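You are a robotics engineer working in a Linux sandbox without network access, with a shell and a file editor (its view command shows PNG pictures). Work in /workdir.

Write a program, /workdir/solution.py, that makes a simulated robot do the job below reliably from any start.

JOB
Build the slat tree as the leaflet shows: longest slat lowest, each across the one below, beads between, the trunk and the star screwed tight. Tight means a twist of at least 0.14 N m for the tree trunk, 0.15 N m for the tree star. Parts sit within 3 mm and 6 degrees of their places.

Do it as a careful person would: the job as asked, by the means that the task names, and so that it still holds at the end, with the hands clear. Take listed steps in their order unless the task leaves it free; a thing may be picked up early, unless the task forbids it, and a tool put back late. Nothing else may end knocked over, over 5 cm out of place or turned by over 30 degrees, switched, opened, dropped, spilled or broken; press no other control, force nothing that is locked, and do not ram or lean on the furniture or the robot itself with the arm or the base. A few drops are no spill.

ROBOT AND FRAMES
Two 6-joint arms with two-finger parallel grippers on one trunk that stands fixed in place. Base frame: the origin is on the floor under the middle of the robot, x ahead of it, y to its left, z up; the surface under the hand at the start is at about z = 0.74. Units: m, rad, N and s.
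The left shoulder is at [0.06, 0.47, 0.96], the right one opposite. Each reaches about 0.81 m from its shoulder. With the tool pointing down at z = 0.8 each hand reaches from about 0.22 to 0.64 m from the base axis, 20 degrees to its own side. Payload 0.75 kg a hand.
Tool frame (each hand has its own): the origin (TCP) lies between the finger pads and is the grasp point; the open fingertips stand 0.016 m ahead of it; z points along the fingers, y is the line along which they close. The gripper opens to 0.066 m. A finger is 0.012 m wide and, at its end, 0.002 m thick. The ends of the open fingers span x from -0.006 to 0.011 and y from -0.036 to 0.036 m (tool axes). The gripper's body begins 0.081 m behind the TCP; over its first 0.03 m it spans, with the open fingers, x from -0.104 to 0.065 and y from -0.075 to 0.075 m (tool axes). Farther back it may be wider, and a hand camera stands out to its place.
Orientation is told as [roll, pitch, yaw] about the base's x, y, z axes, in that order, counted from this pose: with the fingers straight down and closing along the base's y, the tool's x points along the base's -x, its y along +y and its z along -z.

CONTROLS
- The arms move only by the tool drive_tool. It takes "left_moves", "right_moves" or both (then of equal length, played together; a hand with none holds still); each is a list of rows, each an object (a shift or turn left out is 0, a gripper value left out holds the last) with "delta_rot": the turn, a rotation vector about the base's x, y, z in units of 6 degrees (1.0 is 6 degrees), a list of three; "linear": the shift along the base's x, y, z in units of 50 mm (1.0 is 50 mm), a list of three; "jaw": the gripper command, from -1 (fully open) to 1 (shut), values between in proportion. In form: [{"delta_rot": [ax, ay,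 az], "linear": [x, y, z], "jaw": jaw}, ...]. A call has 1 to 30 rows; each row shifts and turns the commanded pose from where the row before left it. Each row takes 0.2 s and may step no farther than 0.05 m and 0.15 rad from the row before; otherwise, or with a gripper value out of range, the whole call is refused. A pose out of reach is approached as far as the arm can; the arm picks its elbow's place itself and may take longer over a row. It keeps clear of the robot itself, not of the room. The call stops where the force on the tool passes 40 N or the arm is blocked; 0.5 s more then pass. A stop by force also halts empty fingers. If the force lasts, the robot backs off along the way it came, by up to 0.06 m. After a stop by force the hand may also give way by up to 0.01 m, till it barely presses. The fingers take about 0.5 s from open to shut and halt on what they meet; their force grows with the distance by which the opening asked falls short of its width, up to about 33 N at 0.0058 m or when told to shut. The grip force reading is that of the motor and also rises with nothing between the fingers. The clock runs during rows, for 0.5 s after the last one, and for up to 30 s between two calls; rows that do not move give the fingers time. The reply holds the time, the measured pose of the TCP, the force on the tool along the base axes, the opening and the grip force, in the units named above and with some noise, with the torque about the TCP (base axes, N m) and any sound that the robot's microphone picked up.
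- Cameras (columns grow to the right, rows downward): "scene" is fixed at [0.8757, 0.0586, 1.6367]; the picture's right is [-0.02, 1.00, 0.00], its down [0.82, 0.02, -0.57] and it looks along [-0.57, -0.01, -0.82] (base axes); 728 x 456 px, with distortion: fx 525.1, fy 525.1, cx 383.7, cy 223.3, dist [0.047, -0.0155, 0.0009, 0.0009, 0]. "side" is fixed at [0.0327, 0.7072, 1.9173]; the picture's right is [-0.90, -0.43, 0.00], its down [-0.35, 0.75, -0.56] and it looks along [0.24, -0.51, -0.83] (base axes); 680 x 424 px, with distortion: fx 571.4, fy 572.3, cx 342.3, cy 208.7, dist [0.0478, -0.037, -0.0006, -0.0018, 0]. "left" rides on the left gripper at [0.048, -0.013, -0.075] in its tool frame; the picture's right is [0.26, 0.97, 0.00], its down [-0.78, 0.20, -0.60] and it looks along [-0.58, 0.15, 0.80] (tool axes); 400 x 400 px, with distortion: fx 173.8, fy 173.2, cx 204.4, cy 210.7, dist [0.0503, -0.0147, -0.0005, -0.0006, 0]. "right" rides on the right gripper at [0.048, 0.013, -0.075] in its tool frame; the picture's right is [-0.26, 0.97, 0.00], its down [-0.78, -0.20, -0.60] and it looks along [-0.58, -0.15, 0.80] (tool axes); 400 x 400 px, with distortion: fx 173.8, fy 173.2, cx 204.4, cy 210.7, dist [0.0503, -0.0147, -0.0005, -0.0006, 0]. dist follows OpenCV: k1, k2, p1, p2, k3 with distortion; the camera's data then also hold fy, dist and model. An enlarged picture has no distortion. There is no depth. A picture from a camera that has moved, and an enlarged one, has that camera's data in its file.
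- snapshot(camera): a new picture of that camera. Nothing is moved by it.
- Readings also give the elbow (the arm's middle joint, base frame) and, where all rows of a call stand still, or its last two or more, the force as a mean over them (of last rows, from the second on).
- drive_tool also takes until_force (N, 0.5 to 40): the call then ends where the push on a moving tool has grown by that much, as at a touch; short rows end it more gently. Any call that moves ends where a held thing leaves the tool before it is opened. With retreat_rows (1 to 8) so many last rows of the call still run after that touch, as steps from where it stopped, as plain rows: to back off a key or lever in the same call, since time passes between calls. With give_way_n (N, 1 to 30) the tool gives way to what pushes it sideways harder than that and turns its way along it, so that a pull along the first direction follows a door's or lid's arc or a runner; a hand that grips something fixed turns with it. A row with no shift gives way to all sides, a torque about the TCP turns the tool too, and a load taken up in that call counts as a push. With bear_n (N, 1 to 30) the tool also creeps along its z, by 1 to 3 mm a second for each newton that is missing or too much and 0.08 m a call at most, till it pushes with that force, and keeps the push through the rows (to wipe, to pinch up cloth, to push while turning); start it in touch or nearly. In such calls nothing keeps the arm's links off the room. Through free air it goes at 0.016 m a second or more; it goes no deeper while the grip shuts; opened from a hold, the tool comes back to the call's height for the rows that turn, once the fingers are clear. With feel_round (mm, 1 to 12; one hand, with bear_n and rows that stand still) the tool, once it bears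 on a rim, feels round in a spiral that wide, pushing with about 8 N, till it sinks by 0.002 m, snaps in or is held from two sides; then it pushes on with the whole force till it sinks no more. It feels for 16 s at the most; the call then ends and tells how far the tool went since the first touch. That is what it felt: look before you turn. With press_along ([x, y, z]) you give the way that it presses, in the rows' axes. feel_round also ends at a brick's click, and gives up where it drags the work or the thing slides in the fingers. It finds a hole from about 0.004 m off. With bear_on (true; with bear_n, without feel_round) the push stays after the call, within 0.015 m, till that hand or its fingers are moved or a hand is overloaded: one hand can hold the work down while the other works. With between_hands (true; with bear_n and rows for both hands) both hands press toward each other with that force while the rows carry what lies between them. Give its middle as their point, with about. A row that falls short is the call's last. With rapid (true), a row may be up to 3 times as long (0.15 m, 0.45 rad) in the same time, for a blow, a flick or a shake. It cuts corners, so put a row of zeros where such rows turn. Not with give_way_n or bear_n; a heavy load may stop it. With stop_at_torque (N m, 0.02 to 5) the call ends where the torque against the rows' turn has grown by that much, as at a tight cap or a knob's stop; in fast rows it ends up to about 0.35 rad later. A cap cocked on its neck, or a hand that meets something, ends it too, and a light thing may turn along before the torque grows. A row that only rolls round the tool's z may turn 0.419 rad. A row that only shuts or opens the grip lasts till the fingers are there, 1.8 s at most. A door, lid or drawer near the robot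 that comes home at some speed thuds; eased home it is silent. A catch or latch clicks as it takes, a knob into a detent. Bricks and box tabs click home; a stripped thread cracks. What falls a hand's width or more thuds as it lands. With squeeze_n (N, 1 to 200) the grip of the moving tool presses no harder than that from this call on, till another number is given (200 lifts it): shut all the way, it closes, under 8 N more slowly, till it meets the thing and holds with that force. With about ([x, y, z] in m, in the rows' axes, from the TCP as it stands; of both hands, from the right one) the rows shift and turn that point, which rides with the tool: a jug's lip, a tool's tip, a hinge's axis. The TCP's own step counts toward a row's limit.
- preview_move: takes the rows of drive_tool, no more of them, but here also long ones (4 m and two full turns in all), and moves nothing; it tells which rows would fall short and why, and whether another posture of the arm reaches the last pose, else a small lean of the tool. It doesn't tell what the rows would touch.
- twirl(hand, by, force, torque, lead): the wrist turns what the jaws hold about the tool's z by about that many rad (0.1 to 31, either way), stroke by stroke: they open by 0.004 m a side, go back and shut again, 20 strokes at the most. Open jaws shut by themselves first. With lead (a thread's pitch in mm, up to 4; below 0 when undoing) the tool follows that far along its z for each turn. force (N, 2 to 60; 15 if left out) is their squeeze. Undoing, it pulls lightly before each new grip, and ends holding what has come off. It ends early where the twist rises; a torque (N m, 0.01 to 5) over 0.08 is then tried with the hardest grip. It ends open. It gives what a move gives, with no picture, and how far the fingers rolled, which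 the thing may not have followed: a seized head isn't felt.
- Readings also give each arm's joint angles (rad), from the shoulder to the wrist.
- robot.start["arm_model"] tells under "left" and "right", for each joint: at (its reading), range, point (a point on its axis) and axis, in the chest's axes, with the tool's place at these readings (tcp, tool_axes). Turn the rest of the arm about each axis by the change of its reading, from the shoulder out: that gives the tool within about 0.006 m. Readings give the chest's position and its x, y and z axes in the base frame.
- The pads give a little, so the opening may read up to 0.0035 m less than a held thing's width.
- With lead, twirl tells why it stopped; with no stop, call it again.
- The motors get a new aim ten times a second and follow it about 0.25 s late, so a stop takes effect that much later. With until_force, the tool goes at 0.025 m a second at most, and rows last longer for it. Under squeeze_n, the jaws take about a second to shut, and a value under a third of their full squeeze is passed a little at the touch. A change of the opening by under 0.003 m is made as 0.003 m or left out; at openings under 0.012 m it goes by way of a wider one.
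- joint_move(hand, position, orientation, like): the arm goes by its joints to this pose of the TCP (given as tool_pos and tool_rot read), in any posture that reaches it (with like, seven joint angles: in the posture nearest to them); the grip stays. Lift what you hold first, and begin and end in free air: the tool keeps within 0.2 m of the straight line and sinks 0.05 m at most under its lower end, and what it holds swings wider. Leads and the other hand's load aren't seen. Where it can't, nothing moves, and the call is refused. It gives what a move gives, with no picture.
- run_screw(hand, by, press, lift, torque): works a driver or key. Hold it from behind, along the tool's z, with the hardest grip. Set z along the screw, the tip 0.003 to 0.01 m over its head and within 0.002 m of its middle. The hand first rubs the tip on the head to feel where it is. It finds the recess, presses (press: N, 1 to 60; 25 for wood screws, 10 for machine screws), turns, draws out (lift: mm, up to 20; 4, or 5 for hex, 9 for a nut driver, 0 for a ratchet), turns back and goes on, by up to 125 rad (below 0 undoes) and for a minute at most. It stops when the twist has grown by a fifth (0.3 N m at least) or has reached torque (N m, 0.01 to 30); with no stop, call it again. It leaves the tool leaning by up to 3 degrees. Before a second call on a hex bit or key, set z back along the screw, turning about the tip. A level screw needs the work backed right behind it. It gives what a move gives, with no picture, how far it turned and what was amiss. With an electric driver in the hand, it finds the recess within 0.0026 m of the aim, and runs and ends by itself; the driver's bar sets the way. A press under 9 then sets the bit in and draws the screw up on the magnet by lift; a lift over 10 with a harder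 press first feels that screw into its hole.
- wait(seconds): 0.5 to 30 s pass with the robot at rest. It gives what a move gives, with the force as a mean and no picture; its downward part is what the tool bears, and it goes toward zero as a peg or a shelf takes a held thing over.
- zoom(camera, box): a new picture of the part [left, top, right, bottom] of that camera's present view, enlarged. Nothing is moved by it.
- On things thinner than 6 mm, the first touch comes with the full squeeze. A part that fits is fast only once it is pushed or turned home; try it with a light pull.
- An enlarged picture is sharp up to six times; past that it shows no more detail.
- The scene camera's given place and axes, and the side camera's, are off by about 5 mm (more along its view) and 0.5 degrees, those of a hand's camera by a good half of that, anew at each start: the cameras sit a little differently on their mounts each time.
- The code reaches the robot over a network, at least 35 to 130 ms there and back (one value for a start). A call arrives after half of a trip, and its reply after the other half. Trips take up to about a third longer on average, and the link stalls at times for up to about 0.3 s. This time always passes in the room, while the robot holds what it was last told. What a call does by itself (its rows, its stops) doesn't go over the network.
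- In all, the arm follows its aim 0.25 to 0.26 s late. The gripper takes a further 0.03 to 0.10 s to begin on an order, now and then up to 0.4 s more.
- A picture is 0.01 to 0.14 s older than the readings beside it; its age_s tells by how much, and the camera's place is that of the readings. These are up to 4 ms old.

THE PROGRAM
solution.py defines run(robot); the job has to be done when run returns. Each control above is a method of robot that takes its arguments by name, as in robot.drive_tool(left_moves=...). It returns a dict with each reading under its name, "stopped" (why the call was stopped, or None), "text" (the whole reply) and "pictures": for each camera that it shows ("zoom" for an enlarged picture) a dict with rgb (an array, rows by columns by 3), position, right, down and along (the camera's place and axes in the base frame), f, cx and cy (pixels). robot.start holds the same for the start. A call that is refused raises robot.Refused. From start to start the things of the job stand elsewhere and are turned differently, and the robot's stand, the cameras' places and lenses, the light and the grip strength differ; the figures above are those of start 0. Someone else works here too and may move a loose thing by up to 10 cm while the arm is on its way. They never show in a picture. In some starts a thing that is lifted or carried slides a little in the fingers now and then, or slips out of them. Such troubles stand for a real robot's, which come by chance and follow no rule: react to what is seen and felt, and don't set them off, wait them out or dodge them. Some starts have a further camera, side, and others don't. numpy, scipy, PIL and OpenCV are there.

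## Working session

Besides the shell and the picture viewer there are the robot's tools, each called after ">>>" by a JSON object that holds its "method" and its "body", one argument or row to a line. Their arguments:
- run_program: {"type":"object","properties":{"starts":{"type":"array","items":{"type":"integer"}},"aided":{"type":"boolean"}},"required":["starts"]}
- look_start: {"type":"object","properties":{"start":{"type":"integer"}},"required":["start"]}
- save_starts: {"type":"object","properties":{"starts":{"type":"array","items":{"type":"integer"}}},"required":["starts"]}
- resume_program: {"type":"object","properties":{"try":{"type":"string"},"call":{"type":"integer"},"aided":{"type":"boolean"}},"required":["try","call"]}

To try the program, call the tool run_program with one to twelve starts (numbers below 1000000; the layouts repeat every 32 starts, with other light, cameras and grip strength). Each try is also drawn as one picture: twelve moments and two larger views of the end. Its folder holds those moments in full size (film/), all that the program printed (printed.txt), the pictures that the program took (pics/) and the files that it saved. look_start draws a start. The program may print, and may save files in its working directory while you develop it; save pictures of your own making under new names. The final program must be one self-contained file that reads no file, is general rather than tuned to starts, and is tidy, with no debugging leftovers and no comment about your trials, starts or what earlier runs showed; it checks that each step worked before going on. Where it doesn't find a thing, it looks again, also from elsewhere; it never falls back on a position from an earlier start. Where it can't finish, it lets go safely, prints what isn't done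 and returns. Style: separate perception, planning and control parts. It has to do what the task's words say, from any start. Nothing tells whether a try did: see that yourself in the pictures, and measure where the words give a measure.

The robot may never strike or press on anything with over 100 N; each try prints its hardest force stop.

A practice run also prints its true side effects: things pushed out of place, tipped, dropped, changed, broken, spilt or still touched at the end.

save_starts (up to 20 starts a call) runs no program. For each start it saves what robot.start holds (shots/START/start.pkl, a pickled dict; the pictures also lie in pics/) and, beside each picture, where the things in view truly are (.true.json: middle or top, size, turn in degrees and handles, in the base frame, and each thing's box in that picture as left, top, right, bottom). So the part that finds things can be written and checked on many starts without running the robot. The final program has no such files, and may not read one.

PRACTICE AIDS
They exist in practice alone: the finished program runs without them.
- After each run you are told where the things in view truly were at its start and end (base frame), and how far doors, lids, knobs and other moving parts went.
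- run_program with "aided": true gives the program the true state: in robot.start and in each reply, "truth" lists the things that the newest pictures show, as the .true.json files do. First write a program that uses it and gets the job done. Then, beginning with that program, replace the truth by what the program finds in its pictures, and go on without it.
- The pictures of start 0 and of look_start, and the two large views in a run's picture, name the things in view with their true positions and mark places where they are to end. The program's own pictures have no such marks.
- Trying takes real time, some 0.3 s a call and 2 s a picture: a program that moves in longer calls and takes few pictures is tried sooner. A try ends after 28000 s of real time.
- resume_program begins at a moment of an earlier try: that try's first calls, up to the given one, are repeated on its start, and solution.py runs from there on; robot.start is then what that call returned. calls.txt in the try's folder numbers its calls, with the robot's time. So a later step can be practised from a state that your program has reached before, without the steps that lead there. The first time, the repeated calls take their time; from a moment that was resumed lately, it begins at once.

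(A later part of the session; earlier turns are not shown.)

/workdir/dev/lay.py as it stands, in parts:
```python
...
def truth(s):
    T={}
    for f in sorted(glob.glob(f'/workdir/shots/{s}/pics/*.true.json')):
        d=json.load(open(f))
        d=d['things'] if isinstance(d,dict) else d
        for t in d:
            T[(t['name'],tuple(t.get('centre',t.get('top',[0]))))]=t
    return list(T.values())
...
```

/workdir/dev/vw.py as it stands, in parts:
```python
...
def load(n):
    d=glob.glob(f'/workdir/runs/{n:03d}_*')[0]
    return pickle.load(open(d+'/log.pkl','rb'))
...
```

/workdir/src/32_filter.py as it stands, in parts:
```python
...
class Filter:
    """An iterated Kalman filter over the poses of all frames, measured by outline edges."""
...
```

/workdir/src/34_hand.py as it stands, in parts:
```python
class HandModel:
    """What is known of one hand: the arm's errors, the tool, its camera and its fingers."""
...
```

```bash
cd /workdir; cat dev/xp.py dev/x6.py dev/x7.py dev/x8.py dev/t3.py dev/lib.py dev/vw.py dev/show.py dev/build.py dev/lay.py
```

```text
# ---- experiment helpers (dev only) ----
import pickle,time
np.set_printoptions(precision=2,suppress=True,linewidth=200)
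LOG=[]
REPLAY=None
class Spy:
    def __init__(s,r):
        s.r=r;s.start=r.start;s.Refused=r.Refused;s.tag='';s.n=0;s.old=[]
        if REPLAY:
            import glob
            D=pickle.load(open(glob.glob('/workdir/runs/%03d_*/log.pkl'%REPLAY[0])[0],'rb'));s.start=D['start'];s.old=D['log'][:REPLAY[1]]
    def __getattr__(s,n):
        def f(**k):
            if s.n<len(s.old):
                e=s.old[s.n];assert (e['kind']=='pic')==(n in('snapshot','zoom')),(s.n,n)
                r=e['r'] if e['kind']=='move' else dict(pictures={'zoom' if n=='zoom' else k['camera']:e['pic']},truth=e['truth'])
                if s.n==len(s.old)-1: print('-- live from here')
            else: r=getattr(s.r,n)(**k)
            s.n+=1
            if n in('snapshot','zoom'): LOG.append(dict(kind='pic',tag=s.tag,cam=k['camera'],pic=list(r['pictures'].values())[0],truth=r.get('truth'),n=s.n))
            else: LOG.append(dict(kind='move',tag=s.tag,call=n,args=k,r={a:b for a,b in r.items() if a!='pictures'},n=s.n))
            return r
        return f
def from_truth(W,truth,flat=0.4,yaw=0.4):
    for t in truth:
        n=t['name'];z=TABLE_Z;L=0
        if n=='tree slat': L=t['size'][0];k,sh='slat',slat_shape(L)
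        elif n=='barrel bead': k,sh='bead',bead_shape()
        elif n=='cast stone base': k,sh='base',base_shape()
        elif n=='tree trunk': k,sh,z='trunk',trunk_shape(),TABLE_Z+TRUNK_SEAT
        elif n=='tree star': k,sh,z='star',star_shape(),TABLE_Z+STAR_SEAT
        elif n=='trunk holder': k,sh='holder',holder_shape()
        else: continue
        W.enter(Thing(k,sh,W.allot(spread(flat,yaw,0.05,0.03)),frame(t['centre'][:2]+[z],turn_z(t['yaw']*DEG)),None,L))
class X:
    def __init__(s,robot):
        s.robot=robot=Spy(robot);st=robot.start;s.W=W=Filter()
        s.L,s.R=W.hands=[Hand(robot,W,n) for n in('left','right')]
        s.C={h.name:h.camera for h in W.hands}
        for n in('scene','side'): s.C[n]=W.enter(Camera(n,W.allot(spread(5,.5,8,.5)),given_pose(st['pictures'][n]),None,st['pictures'][n]))
        from_truth(W,st['truth'])
        for n in('scene','side','left','right'): s.take(n,st['pictures'][n],'start')
    def get(s,k): return [t for t in s.W.things if t.kind==k]
    def take(s,cam,pic,tag,things=None,say=False):
        for h in s.W.hands:
            if h.name==cam: h.take_reading(given_pose(pic)@inverse(h.camera.given))
        v=View(s.C[cam],pic);before=s.C[cam].pose();S=s.W.update(v,s.W.things if things is None else things)
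        d=inverse(before)@s.C[cam].pose()
        if say: print(cam[:2],tag,'jump %.1fmm %.2fdeg'%(norm(d[:3,3])/MM,norm(turn_vector(d[:3,:3]))/DEG),' '.join('%s%d'%(t.kind[:2],min(9,q.share*10)) for t,q in S.items() if q.points>=8))
        if LOG and LOG[-1]['kind']=='pic': LOG[-1].update(campose=s.C[cam].pose(),white=s.C[cam].white,things=[(t.kind,t.length,t.pose()) for t in s.W.things],tools=[(h.pose(),h.gap) for h in s.W.hands])
        return S
    def look(s,cam,tag,at=None,r=0.03,things=None,say=False):
        s.robot.tag=tag
        if at is None: pic=s.robot.snapshot(camera=cam)['pictures'][cam]
        else:
            c=s.C[cam];p=carry(inverse(c.pose()),at);px=c.lens.pixels(p);w=r/p[2]*c.lens.focal[0]*np.sqrt(1+(p[0]**2+p[1]**2)/p[2]**2)
            box=np.clip(np.r_[px-w,px+w],0,np.r_[c.lens.size,c.lens.size])
            if min(box[2:]-box[:2])<8: return {}
            pic=s.robot.zoom(camera=cam,box=box.tolist())['pictures']['zoom']
        return s.take(cam,pic,tag,things,say)
    def err(s,h,pose,tag=''):
        p=h.pose();print(tag,'err',(p[:3,3]-pose[:3,3])/MM,turn_vector(p[:3,:3]@pose[:3,:3].T)/DEG)
    def save(s): pickle.dump(dict(start=s.robot.start,log=LOG),open('log.pkl','wb'))
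def azim(h,p): return float(np.arctan2(p[1]-h.chain.shoulder[1],p[0]-h.chain.shoulder[0]))
def run(robot):
    x=X(robot)
    try: main(x)
    finally: x.save()
def tru(x,names,cam='side'):
    r=x.robot.snapshot(camera=cam)
    print('TRUTH',[(t['name'][-5:],t['centre'],t['yaw'],t['tilt']) for t in r['truth'] if any(n in t['name'] for n in names)])
def extra(r,h): return {k:v for k,v in r.items() if k not in('text','truth','pictures') and not k.startswith(('left','right','chest'))},r[h+'_ft_torque'],r[h+'_contact_force'],r[h+'_tool_pos']
def at(h,p,yaw,lean=0): h.swing(h.joints_for(frame(p,tool_axes(yaw,lean*DEG))),rest=2)
def descend(x,h,goal,key,heights,tag='',**k):
    for z in heights:
        g=shifted(goal(),[0,0,z*MM]);r=h.nudge(carry(g,key)-carry(h.pose(),key),**k)
        p=h.pose();print(tag,z,'err',(carry(p,key)-carry(g,key))/MM,turn_vector(p[:3,:3]@g[:3,:3].T)/DEG,'F',r.get(h.name+'_mean force'),r['stopped'] or '')
def upright(thing,place):
    return frame(place,turn(np.cross(thing.pose()[:3,2],UP))@thing.pose()[:3,:3])
def survey(x):
    for p,yaw in [((0.33,0.15,0.98),-60),((0.3,0.15,0.88),-120),((0.36,0.3,0.93),0),((0.3,0.33,1.0),-30)]:
        at(x.L,p,yaw*DEG,0);x.look('left','grid')
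    for p,yaw in [((0.33,-0.15,0.98),60),((0.36,-0.3,0.93),0),((0.3,-0.1,0.88),120),((0.33,-0.25,1.0),-60)]:
        at(x.R,p,yaw*DEG,0);x.look('right','grid')
def hold_base(x):
    L=x.L;base=x.get('base')[0];b=base.place();a=azim(L,b);A=tool_axes(a,56*DEG)
    goal=lambda: frame(base.place()+[0,0,BASE_HEIGHT]-0.026*np.array([np.cos(a),np.sin(a),0])-A@[0.008,0,FINGERTIP],A)
    L.grip(0.044)
    L.swing(L.joints_for(shifted(goal(),[0,0,0.04])),rest=2);x.look('left','near');x.look('left','stud',base.place()+[0,0,.03],.015)
    L.slide(shifted(goal(),[0,0,0.015]));descend(x,L,goal,np.zeros(3),[7,2],'hold')
    r=L.drive([STILL]*8,bear_n=15,press_along=[0,0,-1],bear_on=True);print('bear',extra(r,'left'));x.err(L,goal(),'held')
    x.W.loosen(base,spread(1));x.W.loosen(L.tool,spread(1,.3,1,.3));x.look('left','near',say=True);x.look('left','stud',base.place()+[0,0,.03],.015,say=True)

def hold2(x,off,back=0.038):
    L=x.L;base=x.get('base')[0];b=base.place();a=azim(L,b)+off*DEG;A=tool_axes(a,56*DEG);fw=np.array([np.cos(a),np.sin(a),0])
    goal=lambda: frame(base.place()+[0,0,BASE_HEIGHT]-back*fw-A@[0.008,0,FINGERTIP],A)
    L.grip(0.024)
    L.swing(L.joints_for(shifted(goal(),[0,0,0.04]-0.03*fw)),rest=2);x.look('left','near');x.look('left','stud',base.place()+[0,0,.03],.03)
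    L.slide(shifted(goal(),[0,0,0.015]));descend(x,L,goal,np.zeros(3),[7,2],'hold')
    for k in range(6):
        r=L.nudge(np.array([0,0,-4*MM])-1.2*MM*fw);e=(L.pose()[:3,3]-goal()[:3,3])/MM;print('press fw %.1f z %.1f'%(e@fw,e[2]),r['left_mean force'])
    x.W.loosen(base,spread(1));x.W.loosen(L.tool,spread(1,.3,1,.3));x.look('left','near');x.look('left','stud',base.place()+[0,0,.03],.03)
def tip(x): return carry(x.get('trunk')[0].pose(),[0,0,TRUNK_HEIGHT])
def watch(x,h):
    t=tip(x);a=azim(h,t)+(25 if h is x.R else -25)*DEG;h.grip(.066)
    h.swing(h.joints_for(frame(t-0.17*np.array([np.cos(a),np.sin(a),0])+[0,0,-0.0],tool_axes(a,15*DEG))),rest=2);x.look(h.name,'watch')
def fetch(x,h,t,yaw,lean):
    if t.kind=='slat': yaw=yaw+wrap(heading(t.pose())-yaw,np.pi)
    A=tool_axes(yaw,lean);goal=lambda:frame(t.place()+[0,0,0.002]-A@[0.007,0,FINGERTIP]*[0,0,1]-(0.010*A[:,2])*[1,1,0],A)
    h.grip(0.042);h.swing(h.joints_for(shifted(goal(),[0,0,max(.05,h.pose()[2,3]-.78)])));h.slide(shifted(goal(),[0,0,.045]),rest=2);x.W.loosen(t,spread(2,2));x.look(h.name,'pre',say=True)
    h.slide(shifted(goal(),[0,0,.02]),step=5*MM,rest=2);x.look(h.name,'pre')
    descend(x,h,goal,np.zeros(3),[10,4,0],'pick');r=h.grip(0);print('gap',h.gap)
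    x.W.attach(t,h.tool,spread(1.5,3,1,2));h.slide(shifted(h.pose(),[0,0,.06]),rest=2)
    x.look(h.name,'held',say=True);x.look(h.name,'heldz',t.place(),.02,say=True);print('in hand',t.local[:3,3]/MM,t.local[:3,2]/DEG)
    h.slide(shifted(h.pose(),[0,0,1.0-h.pose()[2,3]]),step=.03)
def thread(x,h,o,t,yaw,depth,off=np.zeros(3)):
    B=lambda:turn(np.cross(t.pose()[:3,2],UP))@t.pose()[:3,:3]
    def goal():
        A=B()@t.local[:3,:3].T;d=wrap(yaw-np.arctan2(-A[1,0],-A[0,0]))
        return frame(tip(x)+off,turn_z(d)@B())@inverse(t.local)
    h.swing(h.joints_for(shifted(goal(),[0,0,.04])),rest=2);x.look(h.name,'over',say=True);x.look(o.name,'wz',tip(x)+[0,0,.02],.06,say=True)
    h.slide(shifted(goal(),[0,0,.02]),step=5*MM,rest=2)
    for z in (13,8):
        descend(x,h,goal,t.local[:3,3],[z],'thr');x.look(h.name,'over',say=True);x.look(o.name,'wz',tip(x),.04,say=True)
        print(' doubt',np.sqrt(np.diag(x.W.doubt(t,x.get('trunk')[0],tip(x))))/MM,'off',(t.place()-tip(x))/MM)
    descend(x,h,goal,t.local[:3,3],[4],'thr')
    for k in range(6):
        r=h.nudge(np.array([0,0,-3*MM]));print('down',(t.place()-tip(x))/MM,r[h.name+'_mean force'])
    x.look(h.name,'on',say=True);x.look(o.name,'wz',tip(x),.04,say=True)
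    if (t.place()-tip(x))[2]<-6*MM:
        descend(x,h,goal,t.local[:3,3],list(np.arange(-25,-depth/MM-1,-15)),'deep');tru(x,['base','tree trunk'])
    x.look(h.name,'deep');print('yaw before',heading(t.pose())/DEG)
    h.grip(0.04);x.W.attach(t,None,spread(1,3,1,1));x.look(h.name,'fell',things=[])
    r=x.robot.snapshot(camera='side');print([(q['name'][-4:],q['centre'],q['yaw'],q['tilt']) for q in r['truth'] if q['centre'][2]>.757 and q['name'][-4:] in('slat','bead','base','runk')])
    z=COLLAR_HEIGHT+sum((SLAT_HEIGHT if q.kind=='slat' else BEAD_HEIGHT) for q in x.W.things if q.parent is x.get('trunk')[0])
    tr=x.get('trunk')[0];x.W.reset(t,frame((0,0,z),turn_z(heading(t.pose())-heading(tr.pose()))),tr,spread(.4,4,1,.5));x.W.loosen(x.get('base')[0],spread(1))
    h.slide(shifted(h.pose(),[0,0,1.01-h.pose()[2,3]]),step=.01,rest=2);x.look(h.name,'after',say=True);print('on tree',t.local[:3,3]/MM,heading(t.pose())/DEG)

def main(x):
    L,R,W=x.L,x.R,x.W
    base,trunk,star=x.get('base')[0],x.get('trunk')[0],x.get('star')[0]
    survey(x);hold_base(x)
    t=trunk.place();a=azim(R,t);top=t+[0,0,TRUNK_HEIGHT]
    at(R,top+[0,0,0.035],a)
    x.look('right','near');x.look('right','tip',top,0.02)
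    R.grip(0.03)
    goal=lambda:frame(trunk.place()+[0,0,TRUNK_HEIGHT-0.03],tool_axes(a,0))
    R.slide(shifted(goal(),[0,0,0.015]));x.look('right','near');x.look('right','tip',top-[0,0,0.02],0.03)
    descend(x,R,goal,np.zeros(3),[7,0,-2],'pick')
    r=R.grip(0);print('gap',R.gap,r['right_finger_force'])
    W.attach(trunk,R.tool,spread(1,10,1,1))
    R.slide(shifted(R.pose(),[0,0,0.06]),rest=2);W.loosen(trunk,spread(1,10,1,2))
    x.look('right','held');x.look('right','heldz',trunk.place()+[0,0,0.02],0.04);print('trunk in hand',trunk.local[:3,3]/MM,trunk.local[:3,2]/DEG)
    A=upright(trunk,[0,0,0])[:3,:3];A=turn_z(azim(R,base.place())-a)@A
    goal=lambda:frame(base.place()+[0,0,STUD_TOP],turn(np.cross(trunk.pose()[:3,2],UP))@trunk.pose()[:3,:3])@inverse(trunk.local)
    R.swing(R.joints_for(frame(base.place()+[0,0,STUD_TOP+0.03],A)@inverse(trunk.local)),rest=2)
    R.slide(shifted(goal(),[0,0,.02]),step=5*MM,rest=2)
    for z in (13,8):
        descend(x,R,goal,trunk.local[:3,3],[z],'trunk')
        x.look('right','heldz',trunk.place(),0.05);x.look('left','lz',base.place()+[0,0,.045],0.03)
        print('trunk in hand',trunk.local[:3,3]/MM,trunk.local[:3,2]/DEG)
    descend(x,R,goal,trunk.local[:3,3],[4],'trunk')
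    for k in range(4):
        r=R.nudge(np.array([0,0,-3*MM]));print('down',(trunk.place()-base.place())/MM,r['right_mean force'])
    x.look('left','lz',base.place()+[0,0,.035],0.03);tru(x,['base','tree trunk'])
    print(x.robot.preview_move(right_moves=[STILL])['text'])
    print('aim',turn_vector(R.aim@R.reading[:3,:3].T)/DEG,'q',R.arm.read)
    W.attach(trunk,base,spread(.3,10,1,.5))
    def state(tag,r): print(tag,'q5 %.2f'%R.arm.read[5],'T',r['right_ft_torque'],'F',r['right_contact_force'],'off',(R.pose()[:3,3]-base.place())/MM,'gap',R.gap,r['stopped'] or '')
    done=False
    for k in range(7):
        R.grip(0.018);r=R.roll(-2.6-R.arm.read[5],rest=2);state('back',r)
        r=R.grip(0);state('shut',r)
        for j in range(6):
            r=R.roll(0.85,step=0.3 if k<3 else 0.15,rest=2);state(' fw',r)
            if abs(r['right_ft_torque'][2])>0.3: done=True;break
        x.look('left','lz',base.place()+[0,0,.035],0.03,things=[]);tru(x,['base','tree trunk'])
        if done: break
    R.grip(0.018);R.slide(shifted(R.pose(),[0,0,.06]));L.slide(shifted(L.pose(),[0,0,.01]));L.slide(shifted(L.pose(),[0,.08,.04]))
REPLAY=(14,135)

def main(x):
    L,R,W=x.L,x.R,x.W
    base,trunk,star=x.get('base')[0],x.get('trunk')[0],x.get('star')[0]
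    survey(x);hold_base(x)
    t=trunk.place();a=azim(R,t);top=t+[0,0,TRUNK_HEIGHT]
    at(R,top+[0,0,0.035],a)
    x.look('right','near');x.look('right','tip',top,0.02)
    R.grip(0.03)
    goal=lambda:frame(trunk.place()+[0,0,TRUNK_HEIGHT-0.03],tool_axes(a,0))
    R.slide(shifted(goal(),[0,0,0.015]));x.look('right','near');x.look('right','tip',top-[0,0,0.02],0.03)
    descend(x,R,goal,np.zeros(3),[7,0,-2],'pick')
    r=R.grip(0);print('gap',R.gap,r['right_finger_force'])
    W.attach(trunk,R.tool,spread(1,10,1,1))
    R.slide(shifted(R.pose(),[0,0,0.06]),rest=2);W.loosen(trunk,spread(1,10,1,2))
    x.look('right','held');x.look('right','heldz',trunk.place()+[0,0,0.02],0.04);print('trunk in hand',trunk.local[:3,3]/MM,trunk.local[:3,2]/DEG)
    A=upright(trunk,[0,0,0])[:3,:3];A=turn_z(azim(R,base.place())-a)@A
    goal=lambda:frame(base.place()+[0,0,STUD_TOP],turn(np.cross(trunk.pose()[:3,2],UP))@trunk.pose()[:3,:3])@inverse(trunk.local)
    R.swing(R.joints_for(frame(base.place()+[0,0,STUD_TOP+0.03],A)@inverse(trunk.local)),rest=2)
    R.slide(shifted(goal(),[0,0,.02]),step=5*MM,rest=2)
    for z in (13,8):
        descend(x,R,goal,trunk.local[:3,3],[z],'trunk')
        x.look('right','heldz',trunk.place(),0.05);x.look('left','lz',base.place()+[0,0,.045],0.03)
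        print('trunk in hand',trunk.local[:3,3]/MM,trunk.local[:3,2]/DEG)
    descend(x,R,goal,trunk.local[:3,3],[4],'trunk')
    for k in range(4):
        r=R.nudge(np.array([0,0,-3*MM]));print('down',(trunk.place()-base.place())/MM,r['right_mean force'])
    x.look('left','lz',base.place()+[0,0,.035],0.03);tru(x,['base','tree trunk'])
    print(x.robot.preview_move(right_moves=[STILL])['text'])
    print('aim',turn_vector(R.aim@R.reading[:3,:3].T)/DEG,'q',R.arm.read)
    W.attach(trunk,base,spread(.3,10,1,.5))
    def state(tag,r): (tag,'q5 %.2f'%R.arm.read[5],'T',r['right_ft_torque'],'F',r['right_contact_force'],'off',(R.pose()[:3,3]-base.place())/MM,'gap',R.gap,r['stopped'] or '')
    done=False
    for k in range(7):
        R.grip(0.018);r=R.roll(-2.6-R.arm.read[5],rest=2);state('back',r)
        r=R.grip(0);state('shut',r)
        for j in range(6):
            r=R.roll(0.85,step=0.3 if k<3 else 0.15,rest=2);state(' fw',r)
            if abs(r['right_ft_torque'][2])>0.3: done=True;break
        x.look('left','lz',base.place()+[0,0,.035],0.03,things=[]);tru(x,['base','tree trunk'])
        if done: break
    print('CALLS',x.robot.n)
    R.grip(0.066);R.slide(shifted(R.pose(),[0,0,.06]))
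    W.attach(base,None,spread(3));W.reset(trunk,frame((0,0,BASE_HEIGHT)),base,spread(.1,1,.2,.2))
    x.look('left','near',say=True);x.look('left','lz',base.place()+[0,0,.045],0.03,say=True)
    a=azim(R,base.place());c=lambda:base.place()+[0,0,BASE_HEIGHT+0.018]
    goal=lambda y,back=0:frame(c(),tool_axes(a+y*DEG,56*DEG))@frame((0,0,-back))
    R.swing(R.joints_for(shifted(goal(55,0.1),[0,0,.1])),rest=2);print('q',R.arm.read,R.joints_for(goal(55)),R.joints_for(goal(20)))
    R.slide(goal(55,.05),rest=2);x.look('right','side',say=True);x.look('right','sidez',c(),.04,say=True)
    R.slide(goal(55,.02),rest=2);x.look('right','side',say=True);x.err(R,goal(55,.02))
    R.slide(goal(55),step=5*MM,rest=2);x.err(R,goal(55));x.look('right','side',say=True)
    r=R.grip(0);print('gap',R.gap,r['right_finger_force']);x.err(R,goal(55));tru(x,['base','tree trunk'])
    for k in range(8):
        r=R.drive([dict(delta_rot=[0,0,-.25])]*3+[STILL]*2);x.err(R,goal(55-4.5*(k+1)));print(r['right_ft_torque'],r['right_mean force'],r['left_ft_torque'],r['stopped'] or '',r.get('sound'));tru(x,['base','tree trunk'])
    x.look('right','side');x.look('left','near')
    R.grip(0.05);R.slide(goal(19,.06));print('CALLS',x.robot.n)
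REPLAY=(14,135)

def main(x):
    L,R,W=x.L,x.R,x.W
    base,trunk,star=x.get('base')[0],x.get('trunk')[0],x.get('star')[0]
    survey(x);hold_base(x)
    t=trunk.place();a=azim(R,t);top=t+[0,0,TRUNK_HEIGHT]
    at(R,top+[0,0,0.035],a)
    x.look('right','near');x.look('right','tip',top,0.02)
    R.grip(0.03)
    goal=lambda:frame(trunk.place()+[0,0,TRUNK_HEIGHT-0.03],tool_axes(a,0))
    R.slide(shifted(goal(),[0,0,0.015]));x.look('right','near');x.look('right','tip',top-[0,0,0.02],0.03)
    descend(x,R,goal,np.zeros(3),[7,0,-2],'pick')
    r=R.grip(0);print('gap',R.gap,r['right_finger_force'])
    W.attach(trunk,R.tool,spread(1,10,1,1))
    R.slide(shifted(R.pose(),[0,0,0.06]),rest=2);W.loosen(trunk,spread(1,10,1,2))
    x.look('right','held');x.look('right','heldz',trunk.place()+[0,0,0.02],0.04);print('trunk in hand',trunk.local[:3,3]/MM,trunk.local[:3,2]/DEG)
    A=upright(trunk,[0,0,0])[:3,:3];A=turn_z(azim(R,base.place())-a)@A
    goal=lambda:frame(base.place()+[0,0,STUD_TOP],turn(np.cross(trunk.pose()[:3,2],UP))@trunk.pose()[:3,:3])@inverse(trunk.local)
    R.swing(R.joints_for(frame(base.place()+[0,0,STUD_TOP+0.03],A)@inverse(trunk.local)),rest=2)
    R.slide(shifted(goal(),[0,0,.02]),step=5*MM,rest=2)
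    for z in (13,8):
        descend(x,R,goal,trunk.local[:3,3],[z],'trunk')
        x.look('right','heldz',trunk.place(),0.05);x.look('left','lz',base.place()+[0,0,.045],0.03)
        print('trunk in hand',trunk.local[:3,3]/MM,trunk.local[:3,2]/DEG)
    descend(x,R,goal,trunk.local[:3,3],[4],'trunk')
    for k in range(4):
        r=R.nudge(np.array([0,0,-3*MM]));print('down',(trunk.place()-base.place())/MM,r['right_mean force'])
    x.look('left','lz',base.place()+[0,0,.035],0.03);tru(x,['base','tree trunk'])
    print(x.robot.preview_move(right_moves=[STILL])['text'])
    print('aim',turn_vector(R.aim@R.reading[:3,:3].T)/DEG,'q',R.arm.read)
    W.attach(trunk,base,spread(.3,10,1,.5))
    def state(tag,r): (tag,'q5 %.2f'%R.arm.read[5],'T',r['right_ft_torque'],'F',r['right_contact_force'],'off',(R.pose()[:3,3]-base.place())/MM,'gap',R.gap,r['stopped'] or '')
    done=False
    for k in range(7):
        R.grip(0.018);r=R.roll(-2.6-R.arm.read[5],rest=2);state('back',r)
        r=R.grip(0);state('shut',r)
        for j in range(6):
            r=R.roll(0.85,step=0.3 if k<3 else 0.15,rest=2);state(' fw',r)
            if abs(r['right_ft_torque'][2])>0.3: done=True;break
        x.look('left','lz',base.place()+[0,0,.035],0.03,things=[]);tru(x,['base','tree trunk'])
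        if done: break
    R.grip(0.04);R.slide(shifted(R.pose(),[0,0,.06]))
    W.attach(base,None,spread(3));W.reset(trunk,frame((0,0,BASE_HEIGHT)),base,spread(.1,1,.2,.2))
    x.look('left','near');x.look('left','lz',base.place()+[0,0,.045],0.03)
    L.slide(shifted(L.pose(),[0,0,.025]));L.slide(L.pose()@frame((0,0,-.04)))
    hold2(x,-20)
    a=azim(R,base.place());c=lambda:base.place()+[0,0,BASE_HEIGHT+0.02]
    goal=lambda y,back=0:frame(c(),tool_axes(a+y*DEG,56*DEG))@frame((0,0,-back))
    R.swing(R.joints_for(shifted(goal(55,0.1),[0,0,.1])),rest=2)
    R.slide(goal(55,.05),rest=2);x.look('right','side');x.look('right','sidez',c(),.04)
    R.slide(goal(55,.02),rest=2);x.look('right','side');x.err(R,goal(55,.02))
    R.slide(goal(55),step=5*MM,rest=2);x.err(R,goal(55));x.look('right','side')
    r=R.grip(0);print('gap',R.gap,r['right_finger_force'],r['right_ft_torque']);x.err(R,goal(55));tru(x,['base','tree trunk'])
    for k in range(8):
        r=R.drive([dict(delta_rot=[0,0,-.25])]*3+[STILL]*2);print(R.gap,r['right_ft_torque'],r['right_mean force'],r['left_ft_torque'],r['stopped'] or '',r.get('sound'));tru(x,['base','tree trunk'])
    x.W.loosen(base,spread(2));x.look('right','side');x.look('left','near')
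    R.grip(0.045);R.slide(goal(19,.08));R.slide(shifted(R.pose(),[0,0,.12]))
    L.slide(shifted(L.pose(),[0,0,.025]));L.slide(L.pose()@frame((0,0,-.06)));L.slide(shifted(L.pose(),[0,0,.1]))
    print('CALLS',x.robot.n)
    slats=sorted(x.get('slat'),key=lambda t:-t.length);beads=x.get('bead');al=azim(L,base.place())
    watch(x,R);fetch(x,L,slats[0],-90*DEG,20*DEG);thread(x,L,R,slats[0],al+45*DEG,0.075);print('CALLS',x.robot.n)
    watch(x,L);fetch(x,R,beads[1],azim(R,beads[1].place()),0);thread(x,R,L,beads[1],a,0.07);print('CALLS',x.robot.n)
    watch(x,R)
from lib import *
from lay import truth
import time
NAME={'slat':'tree slat','bead':'barrel bead','base':'cast stone base','trunk':'tree trunk','star':'tree star','holder':'trunk holder'}
def compare(W,T,tol=0.025):
    miss=[];used=set();err=[]
    for t in T:
        k=[a for a,b in NAME.items() if b==t['name']]
        if not k: continue
        c=[(norm(q.place()[:2]-t['centre'][:2]),id(q),q) for q in W.things if q.kind==k[0] and (k[0]!='slat' or abs(q.length-t['size'][0])<.005) and id(q) not in used]
        if c and min(c)[0]<tol: used.add(min(c)[1]);err.append(min(c)[0])
        else: miss.append(k[0]+('%d'%(t['size'][0]*1000) if k[0]=='slat' else ''))
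    return miss,['%s%d@%.2f,%.2f c%d'%(q.kind,q.length*1000,*q.place()[:2],q.credit) for q in W.things if id(q) not in used],max(err,default=0)
class R: pass
def setup(s):
    r=R();r.start=pickle.load(open(f'../shots/{s}/start.pkl','rb'));W=Filter();W.hands=[HandModel(W,n,r.start) for n in('left','right')]
    return r,W,Scene(r,W)
if __name__=='__main__':
  cams=sys.argv[1].split(',');ims=[]
  for s in (map(int,sys.argv[2].split(',')) if len(sys.argv)>2 else range(32)):
    r,W,S=setup(s);t=time.time()
    for c in cams:
        v=S.view(c,r.start['pictures'][c]);S.take_stock(v)
    m,f,e=compare(W,truth(s));print(s,'%.1fs'%(time.time()-t),'err %.1f'%(e/MM),'miss',' '.join(m),'| false',f)
    ims.append(overlay(W,v))
  if len(sys.argv)>2: sheet(ims,cols=2 if cams[-1] in('scene','side') else 4)
import glob,pickle,sys,numpy as np,cv2
from vw import load,sheet
for _f in sorted(glob.glob('/workdir/src/[1-6]*.py')): exec(compile(open(_f).read(),_f,'exec'))
np.set_printoptions(precision=2,suppress=True,linewidth=200)
def overlay(W,view,things=None,scale=1,fingers=False,gamma=0.75):
    im=(255*np.clip(view.rgb/255,0,1)**gamma).astype(np.uint8)
    if scale!=1: im=cv2.resize(im,None,fx=scale,fy=scale,interpolation=cv2.INTER_CUBIC)
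    im=np.ascontiguousarray(im)
    def dot(p,c): cv2.circle(im,tuple(int(v) for v in np.round((p+.5)*scale-.5)),1 if scale>1 or view.lens.focal[0]>400 else 0,c,-1)
    for t in W.traces(view,W.things if things is None else things):
        for p in view.pixels(carry(t.thing.pose(),t.points)): dot(p,(255,0,255) if t.piece.paint!='red' else (0,255,255))
    if fingers:
        for h in W.hands:
            for f in h.fingers:
                for s in f.solids:
                    for p in view.pixels(carry(f.pose(),outline(view,f,s,300)[0])): dot(p,(255,255,0))
    return im
def from_truth(W,truth,flat=0.4,yaw=0.4):
    for t in truth:
        n=t['name'];z=TABLE_Z;L=0
        if n=='tree slat': L=t['size'][0];k,sh='slat',slat_shape(L)
        elif n=='barrel bead': k,sh='bead',bead_shape()
        elif n=='cast stone base': k,sh='base',base_shape()
        elif n=='tree trunk': k,sh,z='trunk',trunk_shape(),TABLE_Z+TRUNK_SEAT
        elif n=='tree star': k,sh,z='star',star_shape(),TABLE_Z+STAR_SEAT
        elif n=='trunk holder': k,sh='holder',holder_shape()
        else: continue
        W.enter(Thing(k,sh,W.allot(spread(flat,yaw,0.05,0.03)),frame(t['centre'][:2]+[z],turn_z(t['yaw']*DEG)),None,L))
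import numpy as np, cv2, pickle, glob
from PIL import Image
def load(n):
    d=glob.glob(f'/workdir/runs/{n:03d}_*')[0]
    return pickle.load(open(d+'/log.pkl','rb'))
def sheet(ims,out='/workdir/dev/a.png',cols=3,size=None,labels=None):
    ims=[np.ascontiguousarray(i) for i in ims]
    if size: ims=[cv2.resize(i,(int(i.shape[1]*size/max(i.shape[:2])),int(i.shape[0]*size/max(i.shape[:2]))),interpolation=cv2.INTER_AREA if max(i.shape[:2])>size else cv2.INTER_CUBIC) for i in ims]
    H=max(i.shape[0] for i in ims);W=max(i.shape[1] for i in ims)
    cols=min(cols,len(ims))
    rows=(len(ims)+cols-1)//cols
    S=np.zeros((rows*H,cols*W,3),np.uint8)
    for k,i in enumerate(ims):
        y,x=(k//cols)*H,(k%cols)*W
        S[y:y+i.shape[0],x:x+i.shape[1]]=i
        if labels: cv2.putText(S,str(labels[k]),(x+3,y+14),0,0.45,(0,255,255),1)
    Image.fromarray(S).save(out)
from lib import *
def recon(D,e):
    """Filter-like object with the poses logged at a picture."""
    W=Filter();shp=dict(bead=bead_shape,base=base_shape,trunk=trunk_shape,star=star_shape,holder=holder_shape)
    for k,L,p in e['things']: W.things.append(Thing(k,slat_shape(L) if k=='slat' else shp[k](),None,p,None,L))
    c=Camera(e['cam'],None,e['campose'],None,e['pic']);c.white=e['white']
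    class H: pass
    for p,g in e['tools']:
        h=H();h.tool=None;h.fingers=[Thing('finger',finger_shape(s),None,p@frame((0,s*g/2,0))) for s in(-1,1)];W.hands.append(h)
    return W,View(c,e['pic'])
if __name__=='__main__':
    D=load(int(sys.argv[1]));tags=sys.argv[2].split(',');P=[e for e in D['log'] if e['kind']=='pic' and 'things' in e and (e['tag'] in tags or str(e['n']) in tags)]
    ims=[]
    for e in P:
        W,v=recon(D,e);ims.append(overlay(W,v,things=[] if 'raw' in sys.argv else None,fingers='f' in sys.argv))
    print(len(ims));sheet(ims,cols=int(sys.argv[3]) if len(sys.argv)>3 else 4,labels=['%s %s %d'%(e['cam'],e['tag'],e['n']) for e in P])
import sys,glob
parts=sorted(glob.glob('/workdir/src/[1-6]*.py'))
if len(sys.argv)>1: parts=[p for p in parts if '/6' not in p or sys.argv[1].startswith('y')]+(['/workdir/dev/xp.py'] if sys.argv[1].startswith('x') else [])+['/workdir/dev/%s.py'%sys.argv[1]]
s=''.join(open(p).read() for p in parts)
compile(s,'solution.py','exec');open('/workdir/solution.py','w').write(s);print(len(s.splitlines()),'lines')
import json,glob,numpy as np
def truth(s):
    T={}
    for f in sorted(glob.glob(f'/workdir/shots/{s}/pics/*.true.json')):
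        d=json.load(open(f))
        d=d['things'] if isinstance(d,dict) else d
        for t in d:
            T[(t['name'],tuple(t.get('centre',t.get('top',[0]))))]=t
    return list(T.values())
if __name__=='__main__':
  for s in range(32):
    T=truth(s);g=lambda n:[t['centre'] for t in T if t['name']==n]
    b=g('cast stone base')[0];tr=g('tree trunk')[0];st=g('tree star')[0]
    dR=lambda p:np.hypot(p[0]-.06,p[1]+.47);dL=lambda p:np.hypot(p[0]-.06,p[1]-.47)
    print(s,'base',b[:2],'R%.2f L%.2f'%(dR(b),dL(b)),'trunk',tr[:2],'%.2f'%dR(tr),'star %.2f'%dR(st),'slat %.2f'%max(map(dL,g('tree slat'))),'bead %.2f'%max(map(dR,g('barrel bead'))))
```

View /workdir/start0/pics/000_scene.png

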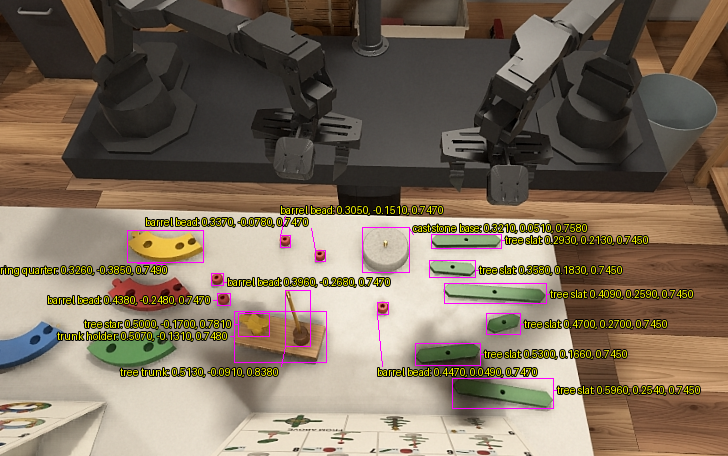

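```bash
cd /workdir/dev; python lay.py; python - <<'E'
from lay import truth
for t in truth(0): print({k:v for k,v in t.items() if k not in('box',)})
E
```

```text
0 base [0.321, 0.051] R0.58 L0.49 trunk [0.513, -0.091] 0.59 star 0.53 slat 0.58 bead 0.65
1 base [0.48, -0.001] R0.63 L0.63 trunk [0.501, -0.162] 0.54 star 0.50 slat 0.52 bead 0.51
2 base [0.414, -0.03] R0.56 L0.61 trunk [0.446, -0.194] 0.47 star 0.46 slat 0.53 bead 0.42
3 base [0.437, 0.06] R0.65 L0.56 trunk [0.556, -0.157] 0.59 star 0.55 slat 0.63 bead 0.58
4 base [0.308, -0.024] R0.51 L0.55 trunk [0.519, -0.098] 0.59 star 0.57 slat 0.55 bead 0.56
5 base [0.391, 0.109] R0.67 L0.49 trunk [0.493, -0.06] 0.60 star 0.53 slat 0.48 bead 0.56
6 base [0.409, 0.044] R0.62 L0.55 trunk [0.442, -0.125] 0.51 star 0.47 slat 0.51 bead 0.54
7 base [0.439, 0.083] R0.67 L0.54 trunk [0.61, -0.128] 0.65 star 0.58 slat 0.64 bead 0.72
8 base [0.399, -0.002] R0.58 L0.58 trunk [0.52, -0.07] 0.61 star 0.57 slat 0.59 bead 0.49
9 base [0.493, 0.083] R0.70 L0.58 trunk [0.549, -0.064] 0.64 star 0.59 slat 0.56 bead 0.57
10 base [0.564, 0.093] R0.76 L0.63 trunk [0.545, -0.049] 0.64 star 0.61 slat 0.60 bead 0.59
11 base [0.392, -0.035] R0.55 L0.60 trunk [0.513, -0.197] 0.53 star 0.48 slat 0.60 bead 0.48
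12 base [0.401, 0.001] R0.58 L0.58 trunk [0.555, -0.165] 0.58 star 0.59 slat 0.64 bead 0.59
13 base [0.474, 0.051] R0.67 L0.59 trunk [0.553, -0.073] 0.63 star 0.58 slat 0.61 bead 0.57
14 base [0.429, -0.038] R0.57 L0.63 trunk [0.455, -0.242] 0.46 star 0.42 slat 0.56 bead 0.42
15 base [0.59, 0.116] R0.79 L0.64 trunk [0.54, -0.126] 0.59 star 0.54 slat 0.62 bead 0.71
16 base [0.477, 0.081] R0.69 L0.57 trunk [0.528, -0.069] 0.62 star 0.55 slat 0.56 bead 0.55
17 base [0.456, -0.017] R0.60 L0.63 trunk [0.449, -0.193] 0.48 star 0.45 slat 0.58 bead 0.49
18 base [0.388, 0.093] R0.65 L0.50 trunk [0.497, -0.034] 0.62 star 0.59 slat 0.56 bead 0.53
19 base [0.357, -0.018] R0.54 L0.57 trunk [0.54, -0.215] 0.54 star 0.49 slat 0.60 bead 0.49
20 base [0.478, -0.031] R0.61 L0.65 trunk [0.499, -0.169] 0.53 star 0.53 slat 0.59 bead 0.49
21 base [0.417, -0.035] R0.56 L0.62 trunk [0.442, -0.221] 0.46 star 0.46 slat 0.58 bead 0.50
22 base [0.377, 0.056] R0.61 L0.52 trunk [0.517, -0.121] 0.58 star 0.50 slat 0.54 bead 0.48
23 base [0.487, 0.0] R0.64 L0.64 trunk [0.561, -0.13] 0.61 star 0.56 slat 0.51 bead 0.56
24 base [0.479, 0.035] R0.66 L0.60 trunk [0.608, -0.062] 0.68 star 0.63 slat 0.61 bead 0.56
25 base [0.357, 0.017] R0.57 L0.54 trunk [0.61, -0.041] 0.70 star 0.65 slat 0.67 bead 0.50
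26 base [0.373, 0.022] R0.58 L0.55 trunk [0.578, -0.035] 0.68 star 0.64 slat 0.65 bead 0.58
27 base [0.352, 0.049] R0.60 L0.51 trunk [0.618, -0.068] 0.69 star 0.62 slat 0.63 bead 0.65
28 base [0.399, -0.025] R0.56 L0.60 trunk [0.495, -0.207] 0.51 star 0.47 slat 0.66 bead 0.48
29 base [0.438, 0.048] R0.64 L0.57 trunk [0.539, -0.089] 0.61 star 0.60 slat 0.64 bead 0.56
30 base [0.373, -0.107] R0.48 L0.66 trunk [0.483, -0.267] 0.47 star 0.44 slat 0.62 bead 0.53
31 base [0.565, 0.026] R0.71 L0.67 trunk [0.642, -0.115] 0.68 star 0.64 slat 0.68 bead 0.61
{'name': 'cast stone base', 'centre': [0.321, 0.051, 0.758], 'size': [0.094, 0.094, 0.037], 'yaw': -18.0, 'tilt': 0, 'foot_top_z': [0.74, 0.777]}
{'name': 'tree slat', 'centre': [0.409, 0.259, 0.745], 'size': [0.19, 0.024, 0.011], 'yaw': -92.0, 'tilt': 0, 'foot_top_z': [0.74, 0.751]}
{'name': 'barrel bead', 'centre': [0.447, 0.049, 0.747], 'size': [0.021, 0.021, 0.015], 'yaw': 112.0, 'tilt': 0, 'foot_top_z': [0.74, 0.755]}
{'name': 'tree slat', 'centre': [0.596, 0.254, 0.745], 'size': [0.165, 0.024, 0.011], 'yaw': -97.0, 'tilt': 0, 'foot_top_z': [0.74, 0.751]}
{'name': 'barrel bead', 'centre': [0.337, -0.078, 0.747], 'size': [0.021, 0.021, 0.015], 'yaw': 45.0, 'tilt': 0, 'foot_top_z': [0.74, 0.755]}
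{'name': 'tree slat', 'centre': [0.293, 0.213, 0.745], 'size': [0.14, 0.024, 0.011], 'yaw': -88.0, 'tilt': 0, 'foot_top_z': [0.74, 0.751]}
{'name': 'barrel bead', 'centre': [0.305, -0.151, 0.747], 'size': [0.021, 0.021, 0.015], 'yaw': 150.0, 'tilt': 0, 'foot_top_z': [0.74, 0.755]}
{'name': 'tree slat', 'centre': [0.53, 0.166, 0.745], 'size': [0.115, 0.024, 0.011], 'yaw': -81.0, 'tilt': 0, 'foot_top_z': [0.74, 0.751]}
{'name': 'barrel bead', 'centre': [0.438, -0.248, 0.747], 'size': [0.021, 0.021, 0.015], 'yaw': -175.0, 'tilt': 0, 'foot_top_z': [0.74, 0.755]}
{'name': 'tree slat', 'centre': [0.358, 0.183, 0.745], 'size': [0.09, 0.024, 0.011], 'yaw': -94.0, 'tilt': 0, 'foot_top_z': [0.74, 0.751]}
{'name': 'barrel bead', 'centre': [0.396, -0.268, 0.747], 'size': [0.021, 0.021, 0.015], 'yaw': -148.0, 'tilt': 0, 'foot_top_z': [0.74, 0.755]}
{'name': 'tree slat', 'centre': [0.47, 0.27, 0.745], 'size': [0.065, 0.024, 0.011], 'yaw': -71.0, 'tilt': 0, 'foot_top_z': [0.74, 0.751]}
{'name': 'tree trunk', 'centre': [0.513, -0.091, 0.838], 'size': [0.026, 0.026, 0.186], 'yaw': 170.0, 'tilt': 0, 'foot_top_z': [0.745, 0.931]}
{'name': 'tree star', 'centre': [0.5, -0.17, 0.781], 'size': [0.053, 0.022, 0.067], 'yaw': -100.0, 'tilt': 0, 'foot_top_z': [0.748, 0.815]}
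{'name': 'trunk holder', 'centre': [0.507, -0.131, 0.748], 'size': [0.15, 0.06, 0.016], 'yaw': -100.0, 'tilt': 0, 'foot_top_z': [0.74, 0.756]}
{'name': 'ring quarter', 'centre': [0.326, -0.385, 0.749], 'size': [0.148, 0.062, 0.018], 'yaw': -92.0, 'tilt': 0, 'foot_top_z': [0.74, 0.758]}
```

```bash
cd /workdir/dev; python - <<'E'
from lib import *
st=pickle.load(open('../shots/0/start.pkl','rb'))
m=st['arm_model']['left'];print(m['at'],m['range'])
W=Filter();h=HandModel(W,'left',st);print(h.arm.read)
for s in range(0,32,3):
    st=pickle.load(open(f'../shots/{s}/start.pkl','rb'));print(s,st['left_tool_pos'],st['right_tool_pos'],list(st['pictures']))
E
grep -E "TRUTH|fw|down" ../runs/014_*/printed.txt | cut -c1-200 | awk 'NR<8 || /TRUTH/ || NR%7==3' | head -40
```

```text
[0.72012, 0.17575, 0.0, 1.52891, 0.00105, 1.45246, 0.71593] [[-3.05433, 3.05433], [-1.81514, 1.22173], [0.0, 0.0], [0.03491, 3.10669], [-3.05433, 3.05433], [-1.8326, 2.19911], [-3.05433, 3.05433]]
[-0.72 -1.2   1.33 -0.    1.45 -0.72]
0 [0.3645, 0.2024, 1.0052] [0.3461, -0.0658, 1.0171] ['scene', 'right', 'left', 'side']
3 [0.3628, 0.2062, 1.022] [0.2737, -0.0901, 1.0531] ['scene', 'right', 'left', 'side']
6 [0.3191, 0.152, 1.0166] [0.328, -0.1285, 0.9992] ['scene', 'right', 'left', 'side']
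9 [0.36, 0.2108, 0.9866] [0.3494, -0.0434, 0.9987] ['scene', 'right', 'left', 'side']
12 [0.3258, 0.1374, 1.0319] [0.3943, -0.1325, 0.9561] ['scene', 'right', 'left', 'side']
15 [0.3459, 0.2342, 1.074] [0.3485, -0.0525, 0.9786] ['scene', 'right', 'left', 'side']
18 [0.36, 0.2883, 0.9782] [0.3503, -0.0272, 0.9553] ['scene', 'right', 'left', 'side']
21 [0.331, 0.1232, 1.0141] [0.3676, -0.1971, 1.0222] ['scene', 'right', 'left', 'side']
24 [0.2619, 0.1236, 1.0712] [0.3456, -0.0694, 1.0067] ['scene', 'right', 'left', 'side']
27 [0.4272, 0.2812, 1.0062] [0.3372, -0.1013, 1.0098] ['scene', 'right', 'left', 'side']
30 [0.3443, 0.0752, 1.0198] [0.3621, -0.2074, 1.0026] ['scene', 'right', 'left', 'side']
down [ 0.83  0.43 40.55] [6.33, 10.2, 0.61]
down [ 0.84  0.35 38.55] [6.71, 10.48, 0.9]
down [ 0.76  0.07 36.15] [6.47, 10.58, 0.75]
down [ 0.77 -0.21 33.85] [6.19, 9.75, 0.39]
TRUTH [(' base', [0.357, -0.018, 0.758], -49.0, 0), ('trunk', [0.358, -0.019, 0.869], -170.0, 1)]
 fw q5 -1.75 T [-0.09, 0.11, 0.01] F [1.9, 4.1, 0.0] off [  0.4   -2.08 186.09] gap 0.0047 
 fw q5 -0.90 T [-0.09, 0.14, 0.01] F [3.2, 5.3, -0.6] off [  0.7   -1.59 186.38] gap 0.0047 
 fw q5 1.65 T [0.15, -0.12, 0.03] F [-1.5, -2.2, 0.5] off [  0.51  -1.39 184.75] gap 0.0047 
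TRUTH [(' base', [0.359, -0.021, 0.759], -54.0, 0), ('trunk', [0.359, -0.021, 0.863], -98.0, 0)]
 fw q5 1.64 T [-0.02, -0.11, 0.04] F [-1.2, -3.1, 0.4] off [  2.79  -3.99 185.85] gap 0.0047 
TRUTH [(' base', [0.36, -0.021, 0.759], -54.0, 0), ('trunk', [0.36, -0.021, 0.862], -6.0, 0)]
 fw q5 1.65 T [-0.07, 0.23, 0.03] F [2.0, 3.5, 0.3] off [  2.38  -3.3  187.04] gap 0.0047 
TRUTH [(' base', [0.36, -0.021, 0.758], -54.0, 0), ('trunk', [0.36, -0.021, 0.861], 84.0, 0)]
 fw q5 1.64 T [-0.06, 0.01, -0.01] F [0.4, -0.1, -0.8] off [  2.28  -2.8  188.74] gap 0.0047 
TRUTH [(' base', [0.36, -0.021, 0.759], -54.0, 0), ('trunk', [0.36, -0.021, 0.86], 174.0, 0)]
 fw q5 1.65 T [-0.28, 0.18, 0.05] F [2.5, 3.5, 3.9] off [  2.88  -3.12 190.32] gap 0.0047 
TRUTH [(' base', [0.36, -0.021, 0.758], -54.0, 0), ('trunk', [0.36, -0.021, 0.859], -96.0, 0)]
 fw q5 1.65 T [-0.27, 0.16, 0.01] F [0.8, 0.6, 1.3] off [  2.57  -3.12 191.72] gap 0.0047 
TRUTH [(' base', [0.361, -0.021, 0.758], -54.0, 0), ('trunk', [0.361, -0.02, 0.858], -6.0, 0)]
 fw q5 1.65 T [-0.02, -0.04, 0.07] F [0.6, -1.9, 2.3] off [  5.16  -4.33 192.51] gap 0.0047 
TRUTH [(' base', [0.361, -0.021, 0.758], -54.0, 0), ('trunk', [0.361, -0.02, 0.858], -10.0, 0)]
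```

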